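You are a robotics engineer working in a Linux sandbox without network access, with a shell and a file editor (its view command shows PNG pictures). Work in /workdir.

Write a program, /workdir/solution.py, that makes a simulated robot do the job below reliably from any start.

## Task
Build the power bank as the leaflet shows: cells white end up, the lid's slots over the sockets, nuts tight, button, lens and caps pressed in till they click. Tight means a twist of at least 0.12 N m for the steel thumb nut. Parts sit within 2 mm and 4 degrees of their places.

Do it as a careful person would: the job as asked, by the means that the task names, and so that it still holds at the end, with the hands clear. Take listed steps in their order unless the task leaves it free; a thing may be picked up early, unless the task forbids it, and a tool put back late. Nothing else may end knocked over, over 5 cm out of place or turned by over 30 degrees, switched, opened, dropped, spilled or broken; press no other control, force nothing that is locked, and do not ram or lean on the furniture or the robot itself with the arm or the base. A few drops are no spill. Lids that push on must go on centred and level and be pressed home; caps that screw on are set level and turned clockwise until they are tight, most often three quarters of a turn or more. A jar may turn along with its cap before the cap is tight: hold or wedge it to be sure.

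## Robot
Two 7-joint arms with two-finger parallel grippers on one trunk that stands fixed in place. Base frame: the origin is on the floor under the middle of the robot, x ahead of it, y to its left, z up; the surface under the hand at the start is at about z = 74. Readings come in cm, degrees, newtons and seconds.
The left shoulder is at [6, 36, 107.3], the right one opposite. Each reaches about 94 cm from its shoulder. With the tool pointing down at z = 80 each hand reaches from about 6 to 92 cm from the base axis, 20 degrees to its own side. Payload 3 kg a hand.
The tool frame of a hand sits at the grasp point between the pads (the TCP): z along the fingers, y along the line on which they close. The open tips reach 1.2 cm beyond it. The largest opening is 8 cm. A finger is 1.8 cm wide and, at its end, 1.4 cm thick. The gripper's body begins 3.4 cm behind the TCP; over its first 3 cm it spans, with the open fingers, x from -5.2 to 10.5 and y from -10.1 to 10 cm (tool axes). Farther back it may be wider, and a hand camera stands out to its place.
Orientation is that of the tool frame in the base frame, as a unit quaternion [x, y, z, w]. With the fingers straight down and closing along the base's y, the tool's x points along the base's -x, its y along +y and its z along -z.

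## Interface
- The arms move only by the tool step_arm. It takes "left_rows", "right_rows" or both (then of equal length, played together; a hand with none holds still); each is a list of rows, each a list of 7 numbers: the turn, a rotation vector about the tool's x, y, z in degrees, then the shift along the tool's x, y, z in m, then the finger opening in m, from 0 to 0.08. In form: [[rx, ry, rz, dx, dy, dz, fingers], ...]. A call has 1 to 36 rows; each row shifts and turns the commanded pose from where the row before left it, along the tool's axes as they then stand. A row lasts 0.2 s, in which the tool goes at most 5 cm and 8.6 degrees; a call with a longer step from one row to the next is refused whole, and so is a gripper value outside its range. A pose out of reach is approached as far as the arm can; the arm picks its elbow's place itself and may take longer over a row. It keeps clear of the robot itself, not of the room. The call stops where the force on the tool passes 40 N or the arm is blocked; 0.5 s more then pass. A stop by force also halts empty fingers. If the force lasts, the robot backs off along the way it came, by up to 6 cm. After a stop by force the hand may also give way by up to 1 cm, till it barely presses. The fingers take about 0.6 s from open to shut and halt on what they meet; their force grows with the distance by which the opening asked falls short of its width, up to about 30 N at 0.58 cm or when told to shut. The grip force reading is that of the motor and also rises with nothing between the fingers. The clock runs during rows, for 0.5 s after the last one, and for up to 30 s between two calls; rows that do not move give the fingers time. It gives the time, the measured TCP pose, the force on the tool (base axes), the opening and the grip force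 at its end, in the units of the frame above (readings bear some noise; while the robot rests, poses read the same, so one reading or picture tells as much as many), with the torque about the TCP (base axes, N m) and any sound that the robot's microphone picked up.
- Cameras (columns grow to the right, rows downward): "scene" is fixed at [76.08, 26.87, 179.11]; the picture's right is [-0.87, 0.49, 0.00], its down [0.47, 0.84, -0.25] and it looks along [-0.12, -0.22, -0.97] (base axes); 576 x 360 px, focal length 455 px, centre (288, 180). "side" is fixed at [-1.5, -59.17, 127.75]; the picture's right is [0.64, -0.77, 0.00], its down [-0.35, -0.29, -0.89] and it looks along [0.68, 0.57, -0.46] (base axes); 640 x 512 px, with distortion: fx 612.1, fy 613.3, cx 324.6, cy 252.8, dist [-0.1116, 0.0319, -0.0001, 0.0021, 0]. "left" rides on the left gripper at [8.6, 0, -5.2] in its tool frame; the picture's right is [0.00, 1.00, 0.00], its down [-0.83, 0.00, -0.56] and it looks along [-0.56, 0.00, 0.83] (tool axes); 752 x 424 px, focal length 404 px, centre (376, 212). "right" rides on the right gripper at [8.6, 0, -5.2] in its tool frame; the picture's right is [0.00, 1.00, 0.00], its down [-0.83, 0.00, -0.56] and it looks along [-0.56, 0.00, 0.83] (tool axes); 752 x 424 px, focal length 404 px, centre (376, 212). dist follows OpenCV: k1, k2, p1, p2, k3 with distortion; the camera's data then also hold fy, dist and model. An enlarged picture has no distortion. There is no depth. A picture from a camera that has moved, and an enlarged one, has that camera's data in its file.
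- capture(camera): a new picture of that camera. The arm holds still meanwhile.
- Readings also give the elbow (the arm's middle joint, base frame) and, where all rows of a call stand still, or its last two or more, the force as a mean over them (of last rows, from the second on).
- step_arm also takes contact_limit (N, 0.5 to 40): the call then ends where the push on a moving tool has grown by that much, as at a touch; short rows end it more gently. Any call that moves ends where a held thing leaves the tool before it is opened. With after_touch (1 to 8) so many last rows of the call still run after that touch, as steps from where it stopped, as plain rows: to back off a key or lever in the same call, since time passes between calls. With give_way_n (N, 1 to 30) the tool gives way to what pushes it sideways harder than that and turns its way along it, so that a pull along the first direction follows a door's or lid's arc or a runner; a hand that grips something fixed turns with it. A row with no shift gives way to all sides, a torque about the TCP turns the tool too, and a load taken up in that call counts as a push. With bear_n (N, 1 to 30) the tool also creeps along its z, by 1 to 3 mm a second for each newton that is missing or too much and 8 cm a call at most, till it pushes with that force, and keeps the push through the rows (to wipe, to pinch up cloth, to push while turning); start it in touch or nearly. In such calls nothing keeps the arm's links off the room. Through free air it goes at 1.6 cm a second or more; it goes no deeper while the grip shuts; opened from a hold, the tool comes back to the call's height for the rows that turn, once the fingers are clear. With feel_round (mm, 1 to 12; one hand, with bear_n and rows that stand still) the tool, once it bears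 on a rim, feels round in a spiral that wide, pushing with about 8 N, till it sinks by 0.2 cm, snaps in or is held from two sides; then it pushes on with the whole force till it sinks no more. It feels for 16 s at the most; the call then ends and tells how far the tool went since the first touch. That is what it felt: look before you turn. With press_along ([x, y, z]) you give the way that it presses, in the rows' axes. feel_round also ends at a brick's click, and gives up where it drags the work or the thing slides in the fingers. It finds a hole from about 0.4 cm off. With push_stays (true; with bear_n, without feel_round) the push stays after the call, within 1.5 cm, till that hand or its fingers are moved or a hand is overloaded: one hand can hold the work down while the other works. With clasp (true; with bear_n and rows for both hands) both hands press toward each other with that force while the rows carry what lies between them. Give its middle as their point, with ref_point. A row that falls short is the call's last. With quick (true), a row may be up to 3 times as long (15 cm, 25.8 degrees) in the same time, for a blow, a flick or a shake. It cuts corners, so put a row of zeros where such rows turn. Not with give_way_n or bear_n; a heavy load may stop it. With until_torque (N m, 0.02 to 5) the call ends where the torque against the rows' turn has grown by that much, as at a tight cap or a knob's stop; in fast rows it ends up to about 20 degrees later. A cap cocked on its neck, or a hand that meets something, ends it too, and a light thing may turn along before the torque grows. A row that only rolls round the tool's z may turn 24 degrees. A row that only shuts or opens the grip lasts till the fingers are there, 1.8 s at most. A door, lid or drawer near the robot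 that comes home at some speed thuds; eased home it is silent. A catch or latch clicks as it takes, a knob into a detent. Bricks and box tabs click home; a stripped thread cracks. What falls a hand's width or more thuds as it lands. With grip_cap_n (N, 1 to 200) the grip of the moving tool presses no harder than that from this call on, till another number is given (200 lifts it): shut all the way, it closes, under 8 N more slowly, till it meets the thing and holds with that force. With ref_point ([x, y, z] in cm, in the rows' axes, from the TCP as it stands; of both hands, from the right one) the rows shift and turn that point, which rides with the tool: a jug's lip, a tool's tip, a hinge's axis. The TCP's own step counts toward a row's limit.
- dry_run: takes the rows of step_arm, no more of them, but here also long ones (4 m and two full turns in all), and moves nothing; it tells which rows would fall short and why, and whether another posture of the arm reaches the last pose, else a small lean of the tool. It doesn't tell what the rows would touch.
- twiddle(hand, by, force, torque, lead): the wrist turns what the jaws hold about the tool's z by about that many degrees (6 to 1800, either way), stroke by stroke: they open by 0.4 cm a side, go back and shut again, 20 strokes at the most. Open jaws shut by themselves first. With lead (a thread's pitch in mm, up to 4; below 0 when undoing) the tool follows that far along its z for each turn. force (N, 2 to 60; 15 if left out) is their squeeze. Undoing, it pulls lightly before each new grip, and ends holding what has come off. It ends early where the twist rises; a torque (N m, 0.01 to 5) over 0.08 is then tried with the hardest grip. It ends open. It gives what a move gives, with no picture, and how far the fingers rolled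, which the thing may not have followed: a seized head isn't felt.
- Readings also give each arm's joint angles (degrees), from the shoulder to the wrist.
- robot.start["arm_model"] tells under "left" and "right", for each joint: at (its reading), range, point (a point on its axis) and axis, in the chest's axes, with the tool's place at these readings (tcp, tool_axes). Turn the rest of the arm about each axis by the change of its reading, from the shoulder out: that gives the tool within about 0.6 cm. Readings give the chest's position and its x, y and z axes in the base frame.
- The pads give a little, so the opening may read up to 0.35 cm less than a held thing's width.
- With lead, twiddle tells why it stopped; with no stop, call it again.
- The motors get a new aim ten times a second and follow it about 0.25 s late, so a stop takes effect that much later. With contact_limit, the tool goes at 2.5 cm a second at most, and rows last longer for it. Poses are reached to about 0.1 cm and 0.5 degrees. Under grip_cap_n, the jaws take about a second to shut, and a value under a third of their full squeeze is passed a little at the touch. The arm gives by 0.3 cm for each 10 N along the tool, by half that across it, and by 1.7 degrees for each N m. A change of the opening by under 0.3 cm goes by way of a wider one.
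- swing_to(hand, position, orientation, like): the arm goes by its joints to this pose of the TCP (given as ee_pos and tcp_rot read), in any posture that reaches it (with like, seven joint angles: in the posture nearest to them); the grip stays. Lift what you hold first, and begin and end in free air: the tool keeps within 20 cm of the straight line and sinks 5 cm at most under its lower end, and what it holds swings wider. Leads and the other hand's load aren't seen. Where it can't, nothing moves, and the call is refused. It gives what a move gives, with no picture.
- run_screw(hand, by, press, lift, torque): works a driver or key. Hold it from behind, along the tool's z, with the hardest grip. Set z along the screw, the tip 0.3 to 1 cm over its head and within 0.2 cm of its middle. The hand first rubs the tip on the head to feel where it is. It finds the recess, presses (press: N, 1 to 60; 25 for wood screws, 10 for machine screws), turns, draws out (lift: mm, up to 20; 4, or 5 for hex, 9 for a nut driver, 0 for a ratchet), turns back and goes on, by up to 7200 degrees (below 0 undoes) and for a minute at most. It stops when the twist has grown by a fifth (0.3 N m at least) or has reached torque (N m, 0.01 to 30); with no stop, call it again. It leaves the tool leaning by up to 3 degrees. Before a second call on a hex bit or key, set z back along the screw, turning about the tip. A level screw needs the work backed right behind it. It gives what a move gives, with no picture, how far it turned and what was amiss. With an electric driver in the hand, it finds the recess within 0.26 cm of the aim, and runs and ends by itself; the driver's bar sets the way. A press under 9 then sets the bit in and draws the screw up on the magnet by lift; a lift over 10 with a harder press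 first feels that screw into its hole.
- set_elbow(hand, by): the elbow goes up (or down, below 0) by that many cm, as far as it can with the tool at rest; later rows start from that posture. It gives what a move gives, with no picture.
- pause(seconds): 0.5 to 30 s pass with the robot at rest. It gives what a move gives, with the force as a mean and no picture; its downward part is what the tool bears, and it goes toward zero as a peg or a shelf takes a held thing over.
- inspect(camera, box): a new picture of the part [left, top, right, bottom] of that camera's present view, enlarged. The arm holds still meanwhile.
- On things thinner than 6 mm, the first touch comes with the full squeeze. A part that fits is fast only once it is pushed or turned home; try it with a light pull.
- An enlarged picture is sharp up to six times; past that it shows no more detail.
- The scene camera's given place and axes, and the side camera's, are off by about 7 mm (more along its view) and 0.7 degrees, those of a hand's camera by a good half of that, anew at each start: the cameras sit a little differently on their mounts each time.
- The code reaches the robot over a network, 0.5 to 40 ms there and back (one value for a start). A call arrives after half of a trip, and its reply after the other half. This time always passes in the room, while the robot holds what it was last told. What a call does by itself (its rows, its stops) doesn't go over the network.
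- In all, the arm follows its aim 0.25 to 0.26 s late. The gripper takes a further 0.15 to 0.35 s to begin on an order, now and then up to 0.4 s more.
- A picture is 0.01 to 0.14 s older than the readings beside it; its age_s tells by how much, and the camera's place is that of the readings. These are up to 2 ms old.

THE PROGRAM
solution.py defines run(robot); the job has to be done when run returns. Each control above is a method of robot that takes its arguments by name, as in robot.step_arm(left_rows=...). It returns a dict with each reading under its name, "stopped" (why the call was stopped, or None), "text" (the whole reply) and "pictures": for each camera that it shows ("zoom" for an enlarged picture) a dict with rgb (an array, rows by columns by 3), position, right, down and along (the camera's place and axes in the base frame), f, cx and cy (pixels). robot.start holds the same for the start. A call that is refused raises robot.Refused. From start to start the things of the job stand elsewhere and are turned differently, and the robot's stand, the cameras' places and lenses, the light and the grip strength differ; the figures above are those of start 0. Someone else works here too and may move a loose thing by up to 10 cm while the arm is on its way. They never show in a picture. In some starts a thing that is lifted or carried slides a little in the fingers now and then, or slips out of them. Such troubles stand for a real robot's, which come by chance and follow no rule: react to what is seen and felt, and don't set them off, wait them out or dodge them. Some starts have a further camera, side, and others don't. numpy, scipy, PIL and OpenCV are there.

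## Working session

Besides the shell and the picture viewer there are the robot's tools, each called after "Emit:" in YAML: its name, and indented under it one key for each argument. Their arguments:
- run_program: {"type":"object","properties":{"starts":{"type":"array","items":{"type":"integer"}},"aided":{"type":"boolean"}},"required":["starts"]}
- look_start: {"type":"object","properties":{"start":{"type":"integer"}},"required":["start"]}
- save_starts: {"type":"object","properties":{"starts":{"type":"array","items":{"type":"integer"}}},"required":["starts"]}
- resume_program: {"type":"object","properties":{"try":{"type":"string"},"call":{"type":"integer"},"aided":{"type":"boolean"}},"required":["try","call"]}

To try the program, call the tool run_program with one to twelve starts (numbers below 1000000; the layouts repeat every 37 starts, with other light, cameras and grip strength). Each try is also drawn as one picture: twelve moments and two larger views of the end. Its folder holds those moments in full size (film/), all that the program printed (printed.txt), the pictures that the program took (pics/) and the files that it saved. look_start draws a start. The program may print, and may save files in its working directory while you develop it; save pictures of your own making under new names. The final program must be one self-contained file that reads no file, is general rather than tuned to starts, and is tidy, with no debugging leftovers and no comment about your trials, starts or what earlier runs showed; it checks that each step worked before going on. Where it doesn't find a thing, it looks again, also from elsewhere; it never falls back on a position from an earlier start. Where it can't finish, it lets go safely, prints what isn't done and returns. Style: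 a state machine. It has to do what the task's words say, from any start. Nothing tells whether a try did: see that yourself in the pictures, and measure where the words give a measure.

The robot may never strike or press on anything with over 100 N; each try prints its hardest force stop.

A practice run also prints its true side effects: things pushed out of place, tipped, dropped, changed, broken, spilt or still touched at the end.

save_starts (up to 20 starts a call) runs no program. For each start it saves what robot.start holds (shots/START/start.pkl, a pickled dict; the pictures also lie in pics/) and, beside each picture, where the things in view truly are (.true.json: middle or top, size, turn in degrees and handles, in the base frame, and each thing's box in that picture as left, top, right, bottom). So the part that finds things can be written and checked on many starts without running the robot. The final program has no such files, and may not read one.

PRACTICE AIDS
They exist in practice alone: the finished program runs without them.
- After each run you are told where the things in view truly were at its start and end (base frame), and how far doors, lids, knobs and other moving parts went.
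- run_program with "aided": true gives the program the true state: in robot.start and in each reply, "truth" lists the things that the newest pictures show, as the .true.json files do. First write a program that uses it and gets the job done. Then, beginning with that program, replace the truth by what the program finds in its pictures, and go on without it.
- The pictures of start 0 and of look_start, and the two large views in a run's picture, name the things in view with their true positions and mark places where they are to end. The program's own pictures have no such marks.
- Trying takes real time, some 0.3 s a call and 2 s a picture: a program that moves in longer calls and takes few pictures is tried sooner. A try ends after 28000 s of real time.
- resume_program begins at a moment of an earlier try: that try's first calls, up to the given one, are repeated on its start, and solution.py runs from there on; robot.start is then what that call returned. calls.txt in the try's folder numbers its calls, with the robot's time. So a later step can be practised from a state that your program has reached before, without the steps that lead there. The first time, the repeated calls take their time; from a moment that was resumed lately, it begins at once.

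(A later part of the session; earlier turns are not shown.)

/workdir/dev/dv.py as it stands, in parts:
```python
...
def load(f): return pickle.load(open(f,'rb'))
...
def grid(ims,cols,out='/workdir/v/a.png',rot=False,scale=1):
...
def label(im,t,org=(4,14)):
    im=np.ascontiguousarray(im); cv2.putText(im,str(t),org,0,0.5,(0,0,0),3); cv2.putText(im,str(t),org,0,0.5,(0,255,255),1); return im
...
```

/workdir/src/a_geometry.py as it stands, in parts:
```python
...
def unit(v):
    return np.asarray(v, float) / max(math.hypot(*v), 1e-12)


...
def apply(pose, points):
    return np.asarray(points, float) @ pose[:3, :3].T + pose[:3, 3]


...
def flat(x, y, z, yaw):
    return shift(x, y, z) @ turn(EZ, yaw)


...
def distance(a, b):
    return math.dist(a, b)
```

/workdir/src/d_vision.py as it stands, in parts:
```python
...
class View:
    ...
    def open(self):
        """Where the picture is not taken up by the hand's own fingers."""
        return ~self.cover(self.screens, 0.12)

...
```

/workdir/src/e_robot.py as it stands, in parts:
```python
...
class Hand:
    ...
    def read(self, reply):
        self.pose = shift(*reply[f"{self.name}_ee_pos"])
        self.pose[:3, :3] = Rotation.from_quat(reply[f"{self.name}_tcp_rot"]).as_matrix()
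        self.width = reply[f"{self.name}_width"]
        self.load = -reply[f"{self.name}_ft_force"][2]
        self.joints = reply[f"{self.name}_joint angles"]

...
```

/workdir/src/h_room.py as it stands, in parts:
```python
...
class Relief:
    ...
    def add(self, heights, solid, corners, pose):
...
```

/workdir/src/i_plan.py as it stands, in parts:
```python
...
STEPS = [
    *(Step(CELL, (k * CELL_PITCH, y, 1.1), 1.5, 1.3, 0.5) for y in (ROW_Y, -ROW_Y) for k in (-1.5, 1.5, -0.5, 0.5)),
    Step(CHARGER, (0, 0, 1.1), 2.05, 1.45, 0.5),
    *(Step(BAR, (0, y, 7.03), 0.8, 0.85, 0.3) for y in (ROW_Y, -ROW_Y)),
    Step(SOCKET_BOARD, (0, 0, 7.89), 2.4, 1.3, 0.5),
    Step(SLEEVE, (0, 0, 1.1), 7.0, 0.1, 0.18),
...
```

Emit:
run_program:
  starts: [365,366,367,368,369,370,371,372]
  aided: false

```text
start 365: the program ran to its end; ended at 1432 s after 792 calls; force stops 0; side effects: none; picture: runs/056_start365/film.png
truly, at the start (base frame, cm): lithium cell middle [45.8, 17.4, 77.2], turned 51.0 degrees; lithium cell middle [61.4, 20.9, 77.6], turned -42.0 degrees; lithium cell middle [54.8, 16.4, 77.2], turned 145.0 degrees; lithium cell middle [45.7, -4.3, 77.2], turned -141.0 degrees; lithium cell middle [55.0, 24.8, 77.2], turned -56.0 degrees; lithium cell middle [66.2, 20.9, 77.6], turned 146.0 degrees; lithium cell middle [66.2, 16.5, 77.6], turned -167.0 degrees; lithium cell middle [78.0, 3.9, 77.2], turned -134.0 degrees; upright charging board middle [76.2, -22.0, 77.4], turned -90.0 degrees; contact bar middle [78.8, -4.9, 74.4], turned 35.0 degrees; contact bar middle [57.1, -53.3, 74.4], turned -162.0 degrees; socket board middle [67.5, -22.0, 76.7], turned -90.0 degrees; aluminium sleeve middle [78.9, 22.6, 77.9], turned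 105.0 degrees; power bank lid middle [74.5, -36.0, 76.5], turned -90.0 degrees; steel thumb nut middle [53.2, -14.5, 74.6], turned 140.0 degrees; steel thumb nut middle [76.5, -47.4, 74.6], turned 43.0 degrees
truly, at the end (base frame, cm): lithium cell middle [70.6, -6.1, 78.3], turned 35.0 degrees; lithium cell middle [67.4, -8.2, 78.3], turned 4.0 degrees; lithium cell middle [70.7, -8.1, 78.3], turned 84.0 degrees; lithium cell middle [70.6, -3.9, 78.3], turned -141.0 degrees; lithium cell middle [70.6, -1.8, 78.3], turned -26.0 degrees; lithium cell middle [67.3, -1.8, 78.3], turned -154.0 degrees; lithium cell middle [67.4, -3.9, 78.3], turned 178.0 degrees; lithium cell middle [67.4, -6.1, 78.3], turned -178.0 degrees; upright charging board middle [69.0, -5.0, 78.1], turned -89.0 degrees; contact bar middle [67.4, -5.0, 81.4], turned -90.0 degrees; contact bar middle [70.7, -5.0, 81.4], turned -90.0 degrees; socket board middle [69.0, -5.0, 82.4], turned -90.0 degrees; aluminium sleeve middle [69.0, -5.0, 79.0], turned 90.0 degrees; power bank lid middle [69.0, -5.0, 83.2], turned -90.0 degrees; steel thumb nut middle [69.0, -1.2, 84.2], turned 117.0 degrees; steel thumb nut middle [69.0, -8.8, 84.2], turned 51.0 degrees
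The power bank is built.

start 366: the program ran to its end; ended at 1518 s after 893 calls; force stops 0; side effects: none; picture: runs/056_start366/film.png
truly, at the start (base frame, cm): lithium cell middle [45.1, 25.5, 77.2], turned 84.0 degrees; lithium cell middle [52.7, 18.5, 77.2], turned 20.0 degrees; lithium cell middle [59.6, 13.2, 77.6], turned 6.0 degrees; lithium cell middle [59.7, 8.8, 77.6], turned 53.0 degrees; lithium cell middle [76.8, 17.9, 77.2], turned -79.0 degrees; lithium cell middle [74.3, 6.5, 77.2], turned -83.0 degrees; lithium cell middle [64.4, 13.4, 77.6], turned -166.0 degrees; lithium cell middle [53.7, -5.1, 77.2], turned 57.0 degrees; upright charging board middle [81.3, -26.8, 77.4], turned -96.0 degrees; contact bar middle [71.3, -50.4, 75.2], turned 109.0 degrees; contact bar middle [41.3, -26.1, 74.4], turned -71.0 degrees; socket board middle [72.7, -25.9, 76.7], turned -96.0 degrees; aluminium sleeve middle [83.8, 27.6, 77.9], turned 34.0 degrees; power bank lid middle [78.3, -40.6, 76.5], turned -96.0 degrees; steel thumb nut middle [78.3, -8.8, 74.6], turned 35.0 degrees; steel thumb nut middle [60.0, -9.6, 74.6], turned -55.0 degrees
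truly, at the end (base frame, cm): lithium cell middle [70.7, -4.0, 78.3], turned 79.0 degrees; lithium cell middle [70.7, -6.1, 78.3], turned 19.0 degrees; lithium cell middle [67.4, -6.1, 78.3], turned -11.0 degrees; lithium cell middle [67.4, -8.2, 78.3], turned -37.0 degrees; lithium cell middle [70.7, -1.9, 78.3], turned -51.0 degrees; lithium cell middle [67.4, -1.8, 78.3], turned -9.0 degrees; lithium cell middle [67.4, -3.9, 78.3], turned -166.0 degrees; lithium cell middle [70.6, -8.1, 78.3], turned 33.0 degrees; upright charging board middle [69.1, -5.0, 78.1], turned -90.0 degrees; contact bar middle [67.4, -5.0, 81.4], turned 90.0 degrees; contact bar middle [70.7, -5.0, 81.4], turned -90.0 degrees; socket board middle [69.0, -5.0, 82.4], turned -90.0 degrees; aluminium sleeve middle [69.0, -5.0, 79.0], turned -90.0 degrees; power bank lid middle [69.0, -5.0, 83.2], turned -90.0 degrees; steel thumb nut middle [69.0, -8.8, 84.2], turned -75.0 degrees; steel thumb nut middle [69.0, -1.2, 84.2], turned -66.0 degrees
The power bank is built.

start 367: the program ran to its end; ended at 1367 s after 749 calls; force stops 0; side effects: none; picture: runs/056_start367/film.png
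truly, at the start (base frame, cm): lithium cell middle [55.6, 25.2, 77.2], turned -123.0 degrees; lithium cell middle [56.2, 5.0, 77.2], turned 70.0 degrees; lithium cell middle [59.4, 12.4, 77.2], turned -164.0 degrees; lithium cell middle [54.9, 0.0, 77.2], turned -10.0 degrees; lithium cell middle [74.3, 26.1, 77.2], turned -51.0 degrees; lithium cell middle [76.1, 14.7, 77.2], turned -115.0 degrees; lithium cell middle [71.3, 9.3, 77.6], turned -179.0 degrees; lithium cell middle [56.9, -6.3, 77.2], turned 94.0 degrees; upright charging board middle [80.9, -29.0, 77.4], turned -93.0 degrees; contact bar middle [41.6, -36.3, 74.4], turned -97.0 degrees; contact bar middle [42.7, -17.2, 74.4], turned 105.0 degrees; socket board middle [72.3, -28.6, 76.7], turned -93.0 degrees; aluminium sleeve middle [48.7, 16.1, 77.9], turned 102.0 degrees; power bank lid middle [78.7, -42.9, 76.5], turned -93.0 degrees; steel thumb nut middle [64.2, -0.8, 74.6], turned 12.0 degrees; steel thumb nut middle [57.6, -55.5, 74.6], turned -45.0 degrees
truly, at the end (base frame, cm): lithium cell middle [67.4, -6.8, 78.3], turned -64.0 degrees; lithium cell middle [70.7, -9.0, 78.3], turned 70.0 degrees; lithium cell middle [70.6, -13.2, 78.3], turned 151.0 degrees; lithium cell middle [70.6, -11.1, 78.3], turned 5.0 degrees; lithium cell middle [67.3, -13.2, 78.3], turned -8.0 degrees; lithium cell middle [67.4, -9.0, 78.3], turned -101.0 degrees; lithium cell middle [67.4, -11.1, 78.3], turned 162.0 degrees; lithium cell middle [70.7, -6.9, 78.3], turned 19.0 degrees; upright charging board middle [69.1, -10.0, 78.1], turned -91.0 degrees; contact bar middle [67.4, -10.0, 81.4], turned -91.0 degrees; contact bar middle [70.6, -10.0, 81.4], turned 90.0 degrees; socket board middle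 [69.0, -10.0, 82.4], turned -90.0 degrees; aluminium sleeve middle [69.0, -10.0, 79.0], turned 89.0 degrees; power bank lid middle [69.0, -10.0, 83.2], turned -91.0 degrees; steel thumb nut middle [69.0, -13.8, 84.2], turned -111.0 degrees; steel thumb nut middle [69.0, -6.2, 84.2], turned -33.0 degrees
The power bank is built.

start 368: the program ran to its end; ended at 1365 s after 715 calls; force stops 0; side effects: none; picture: runs/056_start368/film.png
truly, at the start (base frame, cm): lithium cell middle [75.7, 39.3, 77.2], turned 52.0 degrees; lithium cell middle [59.4, 22.0, 77.2], turned 23.0 degrees; lithium cell middle [66.9, 22.4, 77.6], turned 10.0 degrees; lithium cell middle [63.0, 7.6, 77.2], turned -163.0 degrees; lithium cell middle [86.0, 34.0, 77.2], turned 163.0 degrees; lithium cell middle [71.2, 27.3, 77.6], turned 151.0 degrees; lithium cell middle [71.7, 22.9, 77.6], turned -162.0 degrees; lithium cell middle [68.5, 11.1, 77.2], turned 71.0 degrees; upright charging board middle [80.4, -15.1, 77.4], turned -90.0 degrees; contact bar middle [44.9, -27.6, 74.4], turned -121.0 degrees; contact bar middle [57.3, -14.4, 75.3], turned 175.0 degrees; socket board middle [71.7, -15.1, 76.7], turned -90.0 degrees; aluminium sleeve middle [83.1, 23.3, 77.9], turned 18.0 degrees; power bank lid middle [78.8, -29.1, 76.5], turned -90.0 degrees; steel thumb nut middle [54.7, -4.7, 74.6], turned -18.0 degrees; steel thumb nut middle [62.9, -0.1, 74.6], turned -30.0 degrees
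truly, at the end (base frame, cm): lithium cell middle [75.7, 1.1, 78.3], turned 6.0 degrees; lithium cell middle [75.7, 3.1, 78.3], turned 53.0 degrees; lithium cell middle [72.4, 1.1, 78.3], turned -12.0 degrees; lithium cell middle [75.7, -3.1, 78.3], turned 136.0 degrees; lithium cell middle [72.4, -1.0, 78.3], turned 87.0 degrees; lithium cell middle [72.4, 3.2, 78.3], turned -155.0 degrees; lithium cell middle [72.4, -3.1, 78.3], turned -123.0 degrees; lithium cell middle [75.7, -1.1, 78.3], turned 41.0 degrees; upright charging board middle [73.9, 0.0, 78.1], turned -90.0 degrees; contact bar middle [75.7, 0.0, 81.4], turned -90.0 degrees; contact bar middle [72.4, 0.1, 81.4], turned -90.0 degrees; socket board middle [74.0, 0.0, 82.4], turned -90.0 degrees; aluminium sleeve middle [74.0, 0.0, 79.0], turned -90.0 degrees; power bank lid middle [74.0, 0.0, 83.2], turned -91.0 degrees; steel thumb nut middle [74.0, 3.8, 84.2], turned -39.0 degrees; steel thumb nut middle [74.0, -3.8, 84.2], turned -25.0 degrees
The power bank is built.

start 369: the program ran to its end; ended at 1399 s after 784 calls; force stops 0; side effects: none; picture: runs/056_start369/film.png
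truly, at the start (base frame, cm): lithium cell middle [56.3, 36.3, 77.2], turned 50.0 degrees; lithium cell middle [49.9, 27.0, 77.2], turned 63.0 degrees; lithium cell middle [66.3, 26.6, 77.6], turned -1.0 degrees; lithium cell middle [56.9, 13.0, 77.2], turned -108.0 degrees; lithium cell middle [78.3, 37.3, 77.2], turned 171.0 degrees; lithium cell middle [71.5, 30.6, 77.6], turned 140.0 degrees; lithium cell middle [71.1, 26.2, 77.6], turned -173.0 degrees; lithium cell middle [81.4, 9.9, 77.2], turned -9.0 degrees; upright charging board middle [81.2, -12.0, 77.4], turned -90.0 degrees; contact bar middle [75.4, -39.5, 74.4], turned 50.0 degrees; contact bar middle [83.4, -2.7, 74.4], turned 8.0 degrees; socket board middle [72.5, -12.0, 76.7], turned -90.0 degrees; aluminium sleeve middle [83.3, 18.9, 77.9], turned 95.0 degrees; power bank lid middle [79.5, -26.0, 76.5], turned -90.0 degrees; steel thumb nut middle [69.7, -22.1, 76.0], turned 143.0 degrees; steel thumb nut middle [65.3, 15.8, 74.6], turned 36.0 degrees
truly, at the end (base frame, cm): lithium cell middle [75.7, 8.1, 78.3], turned 51.0 degrees; lithium cell middle [75.6, 6.1, 78.3], turned 34.0 degrees; lithium cell middle [72.4, 6.1, 78.3], turned -26.0 degrees; lithium cell middle [75.7, 4.0, 78.3], turned -124.0 degrees; lithium cell middle [75.7, 1.8, 78.3], turned 65.0 degrees; lithium cell middle [72.4, 8.2, 78.3], turned -154.0 degrees; lithium cell middle [72.4, 1.9, 78.3], turned -138.0 degrees; lithium cell middle [72.4, 4.0, 78.3], turned 33.0 degrees; upright charging board middle [74.0, 5.0, 78.1], turned -90.0 degrees; contact bar middle [72.4, 5.1, 81.4], turned 91.0 degrees; contact bar middle [75.6, 5.0, 81.4], turned 90.0 degrees; socket board middle [74.0, 5.0, 82.4], turned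 -90.0 degrees; aluminium sleeve middle [74.0, 5.0, 79.0], turned 90.0 degrees; power bank lid middle [74.0, 5.0, 83.2], turned -90.0 degrees; steel thumb nut middle [74.0, 1.2, 84.2], turned 118.0 degrees; steel thumb nut middle [74.0, 8.8, 84.2], turned 1.0 degrees
The power bank is built.

start 370: the program ran to its end; ended at 1378 s after 763 calls; force stops 0; side effects: none; picture: runs/056_start370/film.png
truly, at the start (base frame, cm): lithium cell middle [56.5, 39.7, 77.2], turned 61.0 degrees; lithium cell middle [51.1, 18.5, 77.6], turned -53.0 degrees; lithium cell middle [50.4, 14.1, 77.6], turned -6.0 degrees; lithium cell middle [49.6, 9.8, 77.6], turned 41.0 degrees; lithium cell middle [69.9, 34.7, 77.2], turned 99.0 degrees; lithium cell middle [69.1, 23.9, 77.2], turned -17.0 degrees; lithium cell middle [55.1, 13.3, 77.6], turned -178.0 degrees; lithium cell middle [58.2, 2.9, 77.2], turned -129.0 degrees; upright charging board middle [76.2, -12.0, 77.4], turned -90.0 degrees; contact bar middle [60.7, -37.9, 74.4], turned 8.0 degrees; contact bar middle [81.7, -18.2, 74.4], turned 103.0 degrees; socket board middle [67.5, -12.0, 76.7], turned -90.0 degrees; aluminium sleeve middle [77.5, 24.6, 77.9], turned -53.0 degrees; power bank lid middle [74.5, -26.0, 76.5], turned -90.0 degrees; steel thumb nut middle [62.9, 18.7, 74.6], turned 131.0 degrees; steel thumb nut middle [39.2, -23.1, 74.6], turned -148.0 degrees
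truly, at the end (base frame, cm): lithium cell middle [70.7, 1.8, 78.3], turned 107.0 degrees; lithium cell middle [67.4, 6.1, 78.3], turned -73.0 degrees; lithium cell middle [67.4, 1.9, 78.3], turned 50.0 degrees; lithium cell middle [67.4, 4.0, 78.3], turned 20.0 degrees; lithium cell middle [70.7, 8.1, 78.3], turned 100.0 degrees; lithium cell middle [70.6, 3.9, 78.3], turned -77.0 degrees; lithium cell middle [67.4, 8.1, 78.3], turned -107.0 degrees; lithium cell middle [70.7, 6.0, 78.3], turned -145.0 degrees; upright charging board middle [69.0, 5.0, 78.1], turned -90.0 degrees; contact bar middle [70.6, 5.0, 81.4], turned 90.0 degrees; contact bar middle [67.4, 5.0, 81.4], turned 90.0 degrees; socket board middle [69.0, 5.0, 82.4], turned -90.0 degrees; aluminium sleeve middle [69.1, 5.0, 79.0], turned -90.0 degrees; power bank lid middle [69.0, 5.0, 83.2], turned -90.0 degrees; steel thumb nut middle [69.0, 1.2, 84.2], turned 87.0 degrees; steel thumb nut middle [69.0, 8.8, 84.2], turned -148.0 degrees
The power bank is built.

start 371: the program ran to its end; ended at 1805 s after 1000 calls; force stops 0; side effects: none; picture: runs/056_start371/film.png
truly, at the start (base frame, cm): lithium cell middle [45.3, 18.7, 77.2], turned -35.0 degrees; lithium cell middle [60.6, 20.2, 77.6], turned -43.0 degrees; lithium cell middle [54.8, 18.1, 77.2], turned -36.0 degrees; lithium cell middle [51.4, 7.6, 77.2], turned -117.0 degrees; lithium cell middle [72.0, 23.8, 77.2], turned -160.0 degrees; lithium cell middle [65.4, 20.2, 77.6], turned 145.0 degrees; lithium cell middle [61.2, 3.6, 77.2], turned 47.0 degrees; lithium cell middle [78.4, 0.8, 77.2], turned 165.0 degrees; upright charging board middle [75.1, -23.6, 77.4], turned -91.0 degrees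; contact bar middle [58.7, -10.0, 74.4], turned -125.0 degrees; contact bar middle [44.7, -42.0, 74.4], turned 37.0 degrees; socket board middle [66.4, -23.4, 76.7], turned -91.0 degrees; aluminium sleeve middle [82.0, 28.1, 77.9], turned 96.0 degrees; power bank lid middle [73.1, -37.6, 76.5], turned -91.0 degrees; steel thumb nut middle [65.3, -33.5, 76.0], turned -53.0 degrees; steel thumb nut middle [71.8, -20.9, 76.0], turned -58.0 degrees
truly, at the end (base frame, cm): lithium cell middle [70.7, -6.1, 78.3], turned -51.0 degrees; lithium cell middle [67.4, -6.0, 78.3], turned -56.0 degrees; lithium cell middle [70.6, -8.2, 78.3], turned -81.0 degrees; lithium cell middle [70.6, -4.0, 78.3], turned -117.0 degrees; lithium cell middle [67.4, -8.2, 78.3], turned -115.0 degrees; lithium cell middle [67.3, -4.0, 78.3], turned 125.0 degrees; lithium cell middle [67.4, -1.9, 78.3], turned -28.0 degrees; lithium cell middle [70.7, -1.9, 78.3], turned 165.0 degrees; upright charging board middle [69.1, -5.1, 78.1], turned -90.0 degrees; contact bar middle [67.4, -5.0, 81.4], turned -90.0 degrees; contact bar middle [70.7, -5.0, 81.4], turned 90.0 degrees; socket board middle [69.0, -5.1, 82.4], turned -90.0 degrees; aluminium sleeve middle [69.1, -5.0, 79.0], turned 90.0 degrees; power bank lid middle [69.0, -5.0, 83.2], turned -90.0 degrees; steel thumb nut middle [69.0, -8.8, 84.2], turned -58.0 degrees; steel thumb nut middle [69.0, -1.2, 84.2], turned -75.0 degrees
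The power bank is built.

start 372: the program ran to its end; ended at 1726 s after 1037 calls; force stops 0; side effects: none; picture: runs/056_start372/film.png
truly, at the start (base frame, cm): lithium cell middle [47.6, 21.2, 77.2], turned 70.0 degrees; lithium cell middle [60.6, 15.2, 77.6], turned -43.0 degrees; lithium cell middle [60.6, 10.8, 77.6], turned 4.0 degrees; lithium cell middle [46.2, -6.9, 77.2], turned -160.0 degrees; lithium cell middle [85.9, 17.1, 77.2], turned -92.0 degrees; lithium cell middle [65.4, 15.2, 77.6], turned 145.0 degrees; lithium cell middle [65.4, 10.8, 77.6], turned -168.0 degrees; lithium cell middle [78.1, -2.9, 77.2], turned 39.0 degrees; upright charging board middle [76.2, -27.0, 77.4], turned -90.0 degrees; contact bar middle [94.2, -37.8, 74.4], turned 104.0 degrees; contact bar middle [71.4, -49.9, 74.4], turned -176.0 degrees; socket board middle [67.5, -27.0, 76.7], turned -90.0 degrees; aluminium sleeve middle [75.2, 10.0, 77.9], turned -50.0 degrees; power bank lid middle [74.5, -41.0, 76.5], turned -90.0 degrees; steel thumb nut middle [72.7, -22.8, 76.0], turned 36.0 degrees; steel thumb nut middle [60.3, -15.6, 74.6], turned 140.0 degrees
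truly, at the end (base frame, cm): lithium cell middle [70.6, -6.9, 78.3], turned -35.0 degrees; lithium cell middle [70.7, -11.1, 78.3], turned -12.0 degrees; lithium cell middle [70.6, -9.0, 78.3], turned 34.0 degrees; lithium cell middle [70.7, -13.2, 78.3], turned 155.0 degrees; lithium cell middle [67.4, -11.1, 78.3], turned -148.0 degrees; lithium cell middle [67.4, -6.9, 78.3], turned 40.0 degrees; lithium cell middle [67.4, -13.2, 78.3], turned 88.0 degrees; lithium cell middle [67.4, -9.0, 78.3], turned 56.0 degrees; upright charging board middle [69.1, -10.1, 78.1], turned -90.0 degrees; contact bar middle [67.4, -10.0, 81.4], turned -90.0 degrees; contact bar middle [70.6, -10.1, 81.4], turned -90.0 degrees; socket board middle [69.0, -10.1, 82.4], turned -90.0 degrees; aluminium sleeve middle [69.0, -10.1, 79.0], turned -90.0 degrees; power bank lid middle [69.0, -10.0, 83.2], turned -90.0 degrees; steel thumb nut middle [69.0, -6.2, 84.2], turned 19.0 degrees; steel thumb nut middle [69.0, -13.8, 84.2], turned 122.0 degrees
The power bank is built.
```

```bash
cd /workdir; ls runs/056_start365 runs/056_start365/film; ls runs/056_start365/pics | wc -l; ls runs/056_start365/pics | head -5; cat /tmp/ends.py; head -5 runs/056_start365/calls.txt | cut -c1-200; grep -n twiddle runs/056_start365/calls.txt | cut -c1-220
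```

```text
runs/056_start365:
calls.txt
film
film.png
pics
printed.txt
solution.py

runs/056_start365/film:
00_0s.png
01_46s.png
02_112s.png
03_168s.png
04_233s.png
05_329s.png
06_409s.png
07_564s.png
08_813s.png
09_1078s.png
10_1262s.png
11_1432s.png
296
000_left.json
000_left.png
000_right.json
000_right.png
000_scene.json
exec(open('/workdir/dev/dv.py').read())
ims=[]
for r in sorted(glob.glob(f'/workdir/runs/{sys.argv[1]}_*')):
    if os.path.exists(r+'/endview.pkl'):
        o=load(r+'/endview.pkl'); ims.append(label(cv2.imdecode(np.frombuffer(o['png'],np.uint8),1)[:,:,::-1].copy(),r[-3:]))
grid(ims,4,scale=.45)
1 7.0 s step_arm
2 7.0 s capture
3 7.0 s inspect
4 7.0 s inspect
5 7.0 s inspect
522:522 749.5 s twiddle
528:528 813.3 s twiddle
531:531 869.8 s twiddle
532:532 881.9 s twiddle
557:557 957.4 s twiddle
562:562 1020.8 s twiddle
565:565 1078.0 s twiddle
566:566 1090.5 s twiddle
```

View /workdir/runs/056_start371/film.png

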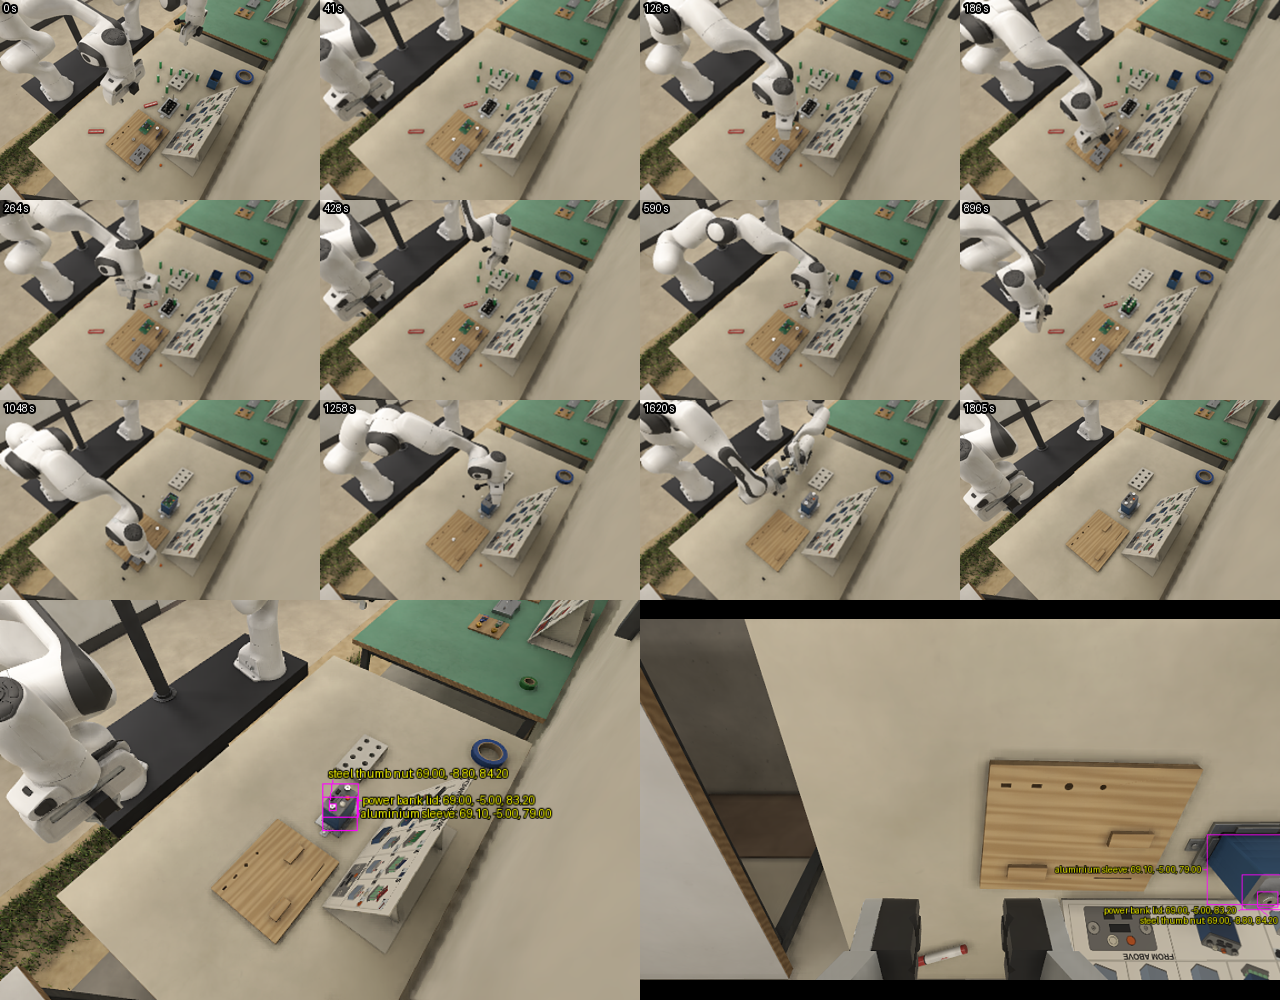

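```bash
cd /workdir && ls runs/056_start365/pics | tail -12; cat runs/056_start365/pics/$(ls runs/056_start365/pics | grep json | tail -1) | head -c 700; echo; tail -22 runs/056_start365/calls.txt | tr '\n' ';'; cat runs/056_start365/printed.txt; grep -c "inspect\|capture" runs/056_start365/calls.txt; grep -n "def grid" -A14 dev/dv.py; grep -n "def label" -A5 dev/dv.py
```

```text
792_zoom.json
792_zoom.png
802_zoom.json
802_zoom.png
815_zoom.json
815_zoom.png
826_zoom.json
826_zoom.png
836_zoom.json
836_zoom.png
843_zoom.json
843_zoom.png
{"position": [67.4, 2.35, 94.78], "right": [1.0, 0.0016, -0.0013], "down": [0.002, -0.8273, 0.5617], "along": [-0.0001, -0.5617, -0.8273], "f": 1754.8, "cx": 460.8, "cy": 92.5, "age_s": 0.026}
770 1404.8 s inspect;771 1406.3 s step_arm;772 1407.2 s step_arm;773 1408.1 s step_arm;774 1409.0 s step_arm;775 1409.9 s step_arm;776 1411.2 s step_arm;777 1412.7 s step_arm;778 1413.6 s step_arm;779 1414.9 s step_arm;780 1415.0 s inspect;781 1415.7 s step_arm;782 1417.2 s step_arm;783 1418.7 s step_arm;784 1422.3 s step_arm;785 1425.4 s step_arm;786 1426.9 s step_arm;787 1426.9 s inspect;788 1427.7 s step_arm;789 1430.6 s swing_to;790 1430.6 s dry_run;791 1432.1 s step_arm;The power bank is built.
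144
23:def grid(ims,cols,out='/workdir/v/a.png',rot=False,scale=1):
24-    ims=list(ims)
25-    if rot: ims=[i[::-1,::-1] for i in ims]
26-    h=max(i.shape[0] for i in ims); w=max(i.shape[1] for i in ims)
27-    ims=[np.pad(i,((0,h-i.shape[0]),(0,w-i.shape[1]),(0,0))) for i in ims]
28-    while len(ims)%cols: ims.append(np.zeros_like(ims[0]))
29-    im=np.vstack([np.hstack(ims[i:i+cols]) for i in range(0,len(ims),cols)])
30-    if scale!=1: im=cv2.resize(im,None,fx=scale,fy=scale,interpolation=cv2.INTER_AREA)
31-    cv2.imwrite(out,im)
32-def label(im,t,org=(4,14)):
33-    im=np.ascontiguousarray(im); cv2.putText(im,str(t),org,0,0.5,(0,0,0),3); cv2.putText(im,str(t),org,0,0.5,(0,255,255),1); return im
34-def dimfit(groups,p0,reaches,fixed=(),sig=0.15):
35-    """groups: list of (views, build(p)->(shape,pose), screens). Fits the numbers in p on edges."""
36-    names=[k for k in p0 if k not in fixed]; p=dict(p0)
37-    for reach in reaches:
32:def label(im,t,org=(4,14)):
33-    im=np.ascontiguousarray(im); cv2.putText(im,str(t),org,0,0.5,(0,0,0),3); cv2.putText(im,str(t),org,0,0.5,(0,255,255),1); return im
34-def dimfit(groups,p0,reaches,fixed=(),sig=0.15):
35-    """groups: list of (views, build(p)->(shape,pose), screens). Fits the numbers in p on edges."""
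36-    names=[k for k in p0 if k not in fixed]; p=dict(p0)
37-    for reach in reaches:
```

```bash
cd /workdir && export OMP_NUM_THREADS=1 && cat > /tmp/fin.py <<'E'
exec(open('/workdir/dev/dv.py').read())
import json
mode=sys.argv[2]; ims=[]
for r in sorted(glob.glob(f'/workdir/runs/{sys.argv[1]}_*')):
    if len(sys.argv)>3 and r[-3:] not in sys.argv[3].split(','): continue
    js=sorted(glob.glob(r+'/pics/*_zoom.json'),key=lambda p:int(os.path.basename(p).split('_')[0]))
    def ray(p):
        d=json.load(open(p)); e=np.array(d['position']); v=np.array(d['along'])+np.array(d['right'])*(376-d['cx'])/d['f']+np.array(d['down'])*(212-d['cy'])/d['f']; return e,unit(v),d['f']
    e,v,f=ray(js[-1]); p=e+v*(83.6-e[2])/v[2]
    bank=min(([x,y] for x in(64,69,74,79) for y in(-15,-10,-5,0,5,10)),key=lambda b:distance(b,p[:2]))
    def near(z,tol,far=24):
        out=[]
        for j in js:
            e,v,f=ray(j); q=np.array([*bank,z])-e
            if np.linalg.norm(np.cross(q,v))<tol and np.linalg.norm(q)<far: out.append(j)
        return out
    pick=near(78.3,1.3)[:1] if mode=='cells' else js[-1:]
    for j in pick:
        im=cv2.imread(j[:-4]+'png'); im=np.uint8(np.clip(im*min(2.0,215/np.percentile(im,98)),0,255))
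        ims.append(label(im,r[-3:]+' '+os.path.basename(j)[:4]))
grid(ims,3,scale=.62)
E
python3 /tmp/fin.py 056 cells && cp v/a.png v/b.png && python3 /tmp/fin.py 056 end
```

```text
(no output)
```

View /workdir/v/b.png

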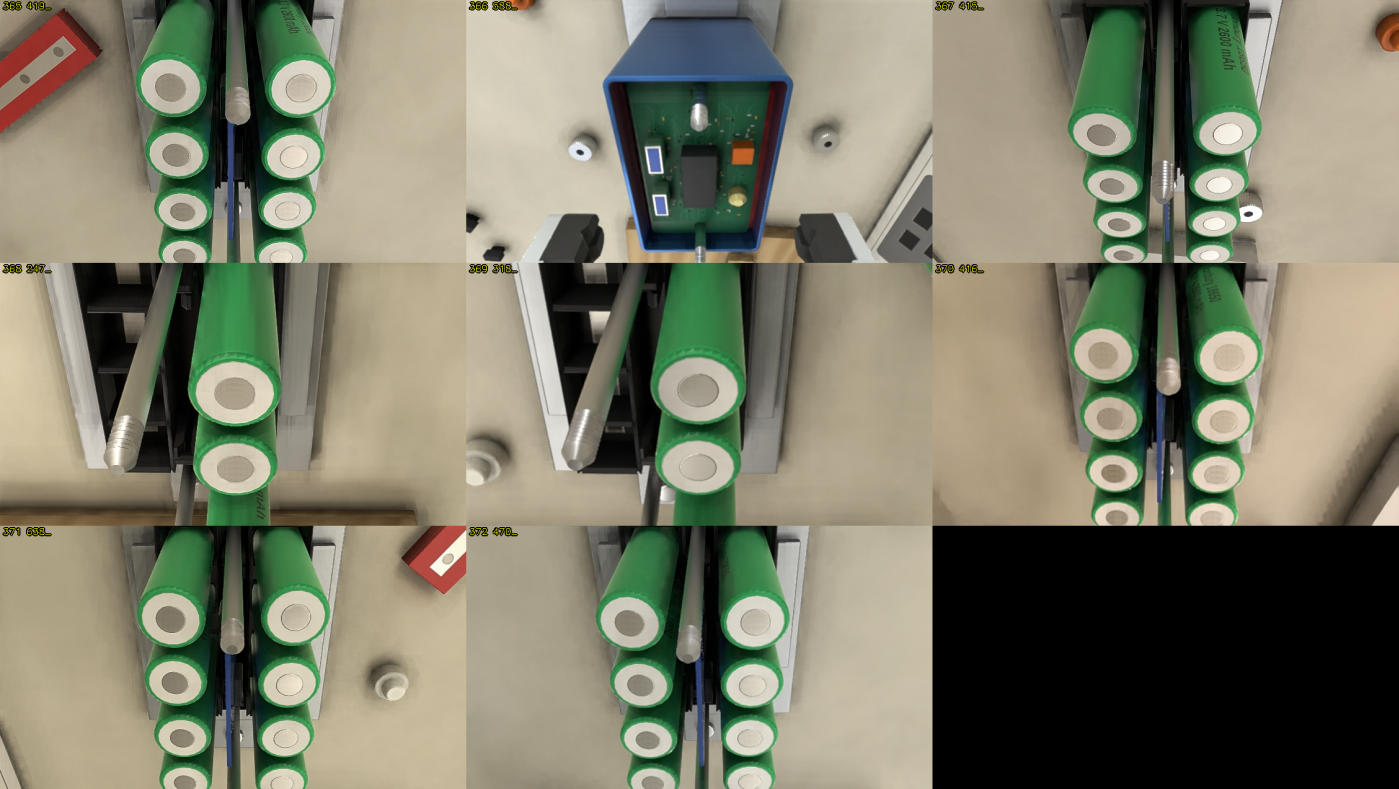

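View /workdir/v/a.png

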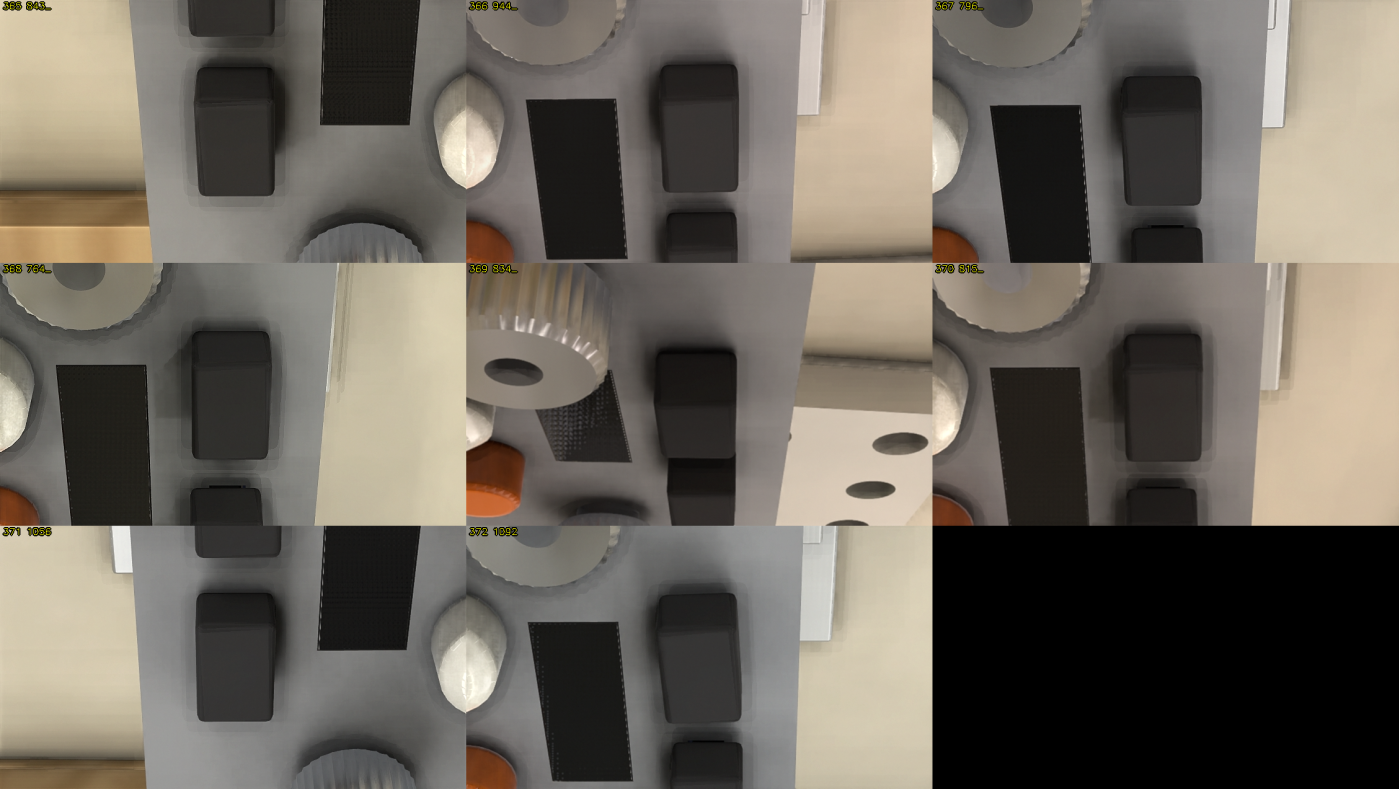

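```bash
cd /workdir && export OMP_NUM_THREADS=1 && cat > /tmp/fin.py <<'E'
exec(open('/workdir/dev/dv.py').read())
import json
mode=sys.argv[2]; ims=[]
for r in sorted(glob.glob(f'/workdir/runs/{sys.argv[1]}_*')):
    if len(sys.argv)>3 and r[-3:] not in sys.argv[3].split(','): continue
    js=sorted(glob.glob(r+'/pics/*_zoom.json'),key=lambda p:int(os.path.basename(p).split('_')[0]))
    def ray(p):
        d=json.load(open(p)); e=np.array(d['position']); v=np.array(d['along'])+np.array(d['right'])*(376-d['cx'])/d['f']+np.array(d['down'])*(212-d['cy'])/d['f']; return e,unit(v),d['f']
    e,v,f=ray(js[-1]); p=e+v*(83.6-e[2])/v[2]
    bank=np.array(min(([x,y] for x in(64,69,74,79) for y in(-15,-10,-5,0,5,10)),key=lambda b:distance(b,p[:2])),float)
    def near(pt,tol,far=24):
        out=[]
        for j in js:
            e,v,f=ray(j); q=np.array(pt)-e
            if np.linalg.norm(np.cross(q,v))<tol and np.linalg.norm(q)<far: out.append(j)
        return out
    def green(j):
        im=cv2.imread(j[:-4]+'png').astype(int); return ((im[...,1]>im[...,2]*1.5)&(im[...,1]>im[...,0]*1.3)).mean(),((im[...,0]>im[...,2]*1.5)).mean(),(im[...,2]>im[...,1]*1.8).mean()
    base=flat(*bank,74,-90)
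    if mode=='cells':
        c=near([*bank,78.3],2.6); c=[j for j in c if (g:=green(j))[0]>.08 and g[1]<.03]
        pick=c[-int(os.environ.get('N',1)):]
    else: pick=[near(apply(base,np.add(s.place,(0,0,.65))),.7,20)[-1] for s in STEPS[16:]]
    for j in pick:
        im=cv2.imread(j[:-4]+'png'); im=np.uint8(np.clip(im*min(2.0,215/np.percentile(im,98)),0,255))
        if mode!='cells': im=im[:,150:602]
        ims.append(label(im,r[-3:]+' '+os.path.basename(j)[:4]))
grid(ims,3 if mode=='cells' else 8,scale=.62 if mode=='cells' else .43)
E
N=2 python3 /tmp/fin.py 056 cells 366,368,369 && cp v/a.png v/b.png && python3 /tmp/fin.py 056 end; for r in runs/055_*; do echo -n "$(grep -ci 'heard.*\(click\|snap\)' $r/log.txt) "; done; grep -i 'heard' runs/055_start353/log.txt | cut -c1-220 | tail -6
```

```text
4 4 4 4 4 4 4 4 4 4 0 4    #825 1655s step R13 75.73,-8.69,11.59 err[ 0.05 -0.    0.8 ] F[ 0.4 -1.2 13.5] w0.0 q10,52,16,73,-15,57,-62 {'contact_limit': 14} heard: snap
   #868 1731s step R8 75.67,-11.35,10.91 err[-0.02 -0.05  0.23] F[ 0.6 -0.3  0.3] w1.47 q9,50,14,77,-13,55,-34 {'contact_limit': 4.0} heard: snap | stopped in row 8 (right hand): TOUCH
   #899 1778s step R19 72.25,-8.75,11.74 err[-0.03 -0.04  0.6 ] F[0.2 0.  1.6] w0.0 q7,46,19,85,-18,52,-59 {'contact_limit': 5} heard: snap | stopped in row 14 (right hand): TOUCH
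   #930 1831s step R14 72.28,-11.39,11.61 err[-0.02 -0.08  0.83] F[ 0.6 -0.7  1.1] w0.0 q7,44,17,88,-16,51,-61 {'contact_limit': 14} heard: snap | stopped in row 13 (right hand): TOUCHTraceback (most recent call last):
  File "/tmp/fin.py", line 23, in <module>
    else: pick=[near(apply(base,np.add(s.place,(0,0,.65))),.7,20)[-1] for s in STEPS[16:]]
                ~~~~~~~~~~~~~~~~~~~~~~~~~~~~~~~~~~~~~~~~~~~~~~~~~^^^^
IndexError: list index out of range
```

View /workdir/v/b.png

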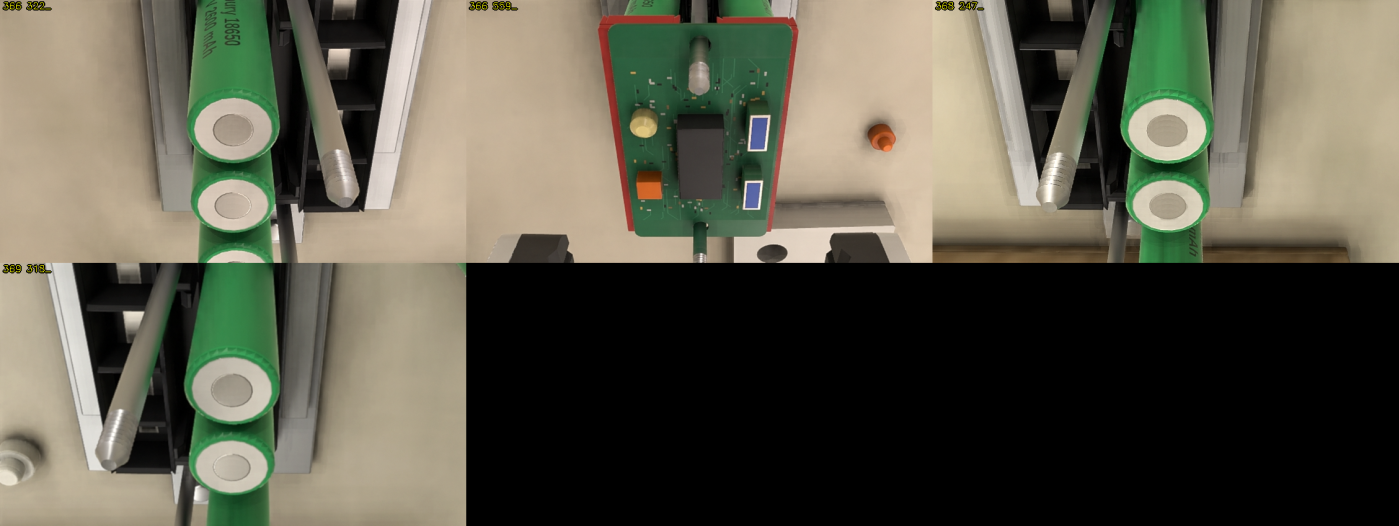

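View /workdir/v/a.png

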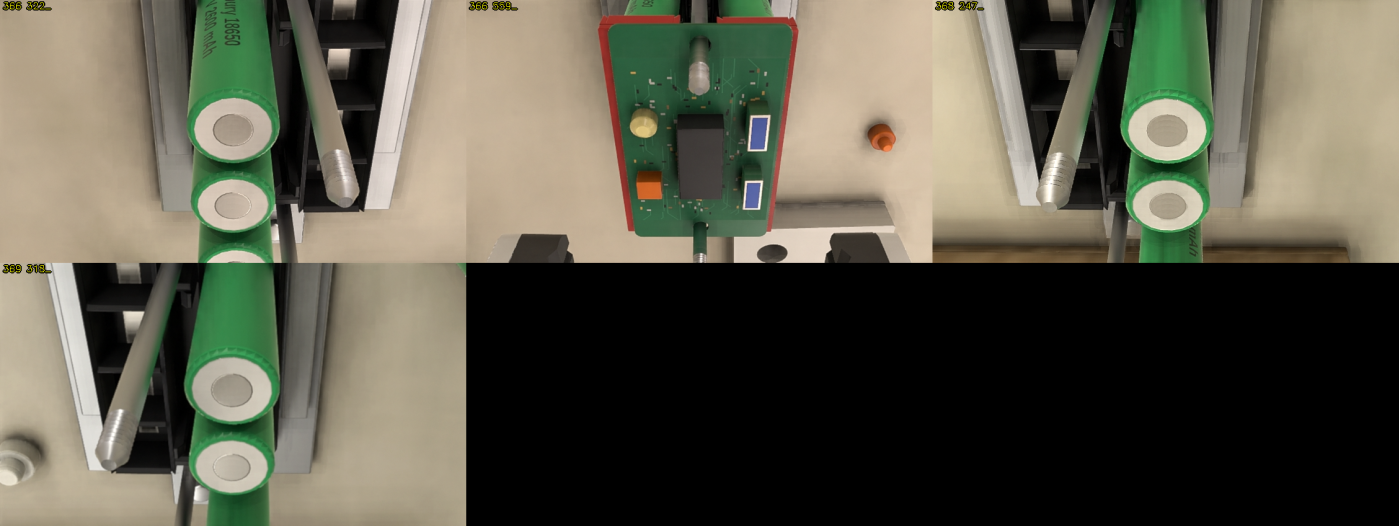

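```bash
cd /workdir && export OMP_NUM_THREADS=1 && cat > /tmp/fin.py <<'E'
exec(open('/workdir/dev/dv.py').read())
import json
mode=sys.argv[2]; ims=[]
for r in sorted(glob.glob(f'/workdir/runs/{sys.argv[1]}_*')):
    if len(sys.argv)>3 and r[-3:] not in sys.argv[3].split(','): continue
    js=sorted(glob.glob(r+'/pics/*_zoom.json'),key=lambda p:int(os.path.basename(p).split('_')[0])); D={j:json.load(open(j)) for j in js}
    def proj(j,P):
        d=D[j]; q=np.atleast_2d(P)-d['position']; z=np.maximum(q@d['along'],1e-3); return np.c_[d['cx']+d['f']*(q@d['right'])/z,d['cy']+d['f']*(q@d['down'])/z]
    def off(j,P): return np.linalg.norm(proj(j,P)[0]-(376,212))
    bank=min(([x,y] for x in(64,69,74,79) for y in(-15,-10,-5,0,5,10)),key=lambda b:off(js[-1],(b[0]-1.7,b[1]-1.3,83.7)))
    base=flat(*bank,74,-90)
    if mode=='cells':
        def count(j):
            px=proj(j,apply(base,[np.add(s.place,(0,0,6.5)) for s in STEPS[:8]])); ins=((px>0)&(px<(752,424))).all(1)
            if ins.sum()<6 or distance(D[j]['position'],(*bank,81.6))>22: return 0
            im=cv2.imread(j[:-4]+'png').astype(int); g=(im[...,1]>im[...,2]*1.4)&(im[...,1]>im[...,0]*1.2)
            k=D[j]['f']/distance(D[j]['position'],(*bank,81.6)); n=0
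            for x,y in px[ins].astype(int):
                a,b=int(1.0*k),int(.3*k); n+=g[max(y-a,0):y+a,max(x-a,0):x+a].mean()>.15 and g[max(y-b,0):y+b,max(x-b,0):x+b].mean()<.3
            return n
        pick=[max(js,key=count)]
    else:
        P=[apply(base,np.add(s.place,(0,0,.65))) for s in STEPS[16:]]
        pick=[[j for j in js if distance(D[j]['position'],p)<19 and D[j]['f']>1200 and off(j,p)<170 and off(j,p)==min(off(j,q) for q in P)][-1] for p in P]
    for j in pick:
        im=cv2.imread(j[:-4]+'png'); im=np.uint8(np.clip(im*min(2.0,215/np.percentile(im,98)),0,255))
        if mode!='cells': im=im[:,160:592]
        im=cv2.resize(im,None,fx=.62 if mode=='cells' else .42,fy=.62 if mode=='cells' else .42,interpolation=cv2.INTER_AREA)
        ims.append(label(im,r[-3:]+' '+os.path.basename(j).split('_')[0]))
grid(ims,3 if mode=='cells' else 8,out='/workdir/v/b.png' if mode=='cells' else '/workdir/v/a.png')
E
python3 /tmp/fin.py 056 cells 366,368,369; python3 /tmp/fin.py 056 end
```

```text
(no output)
```

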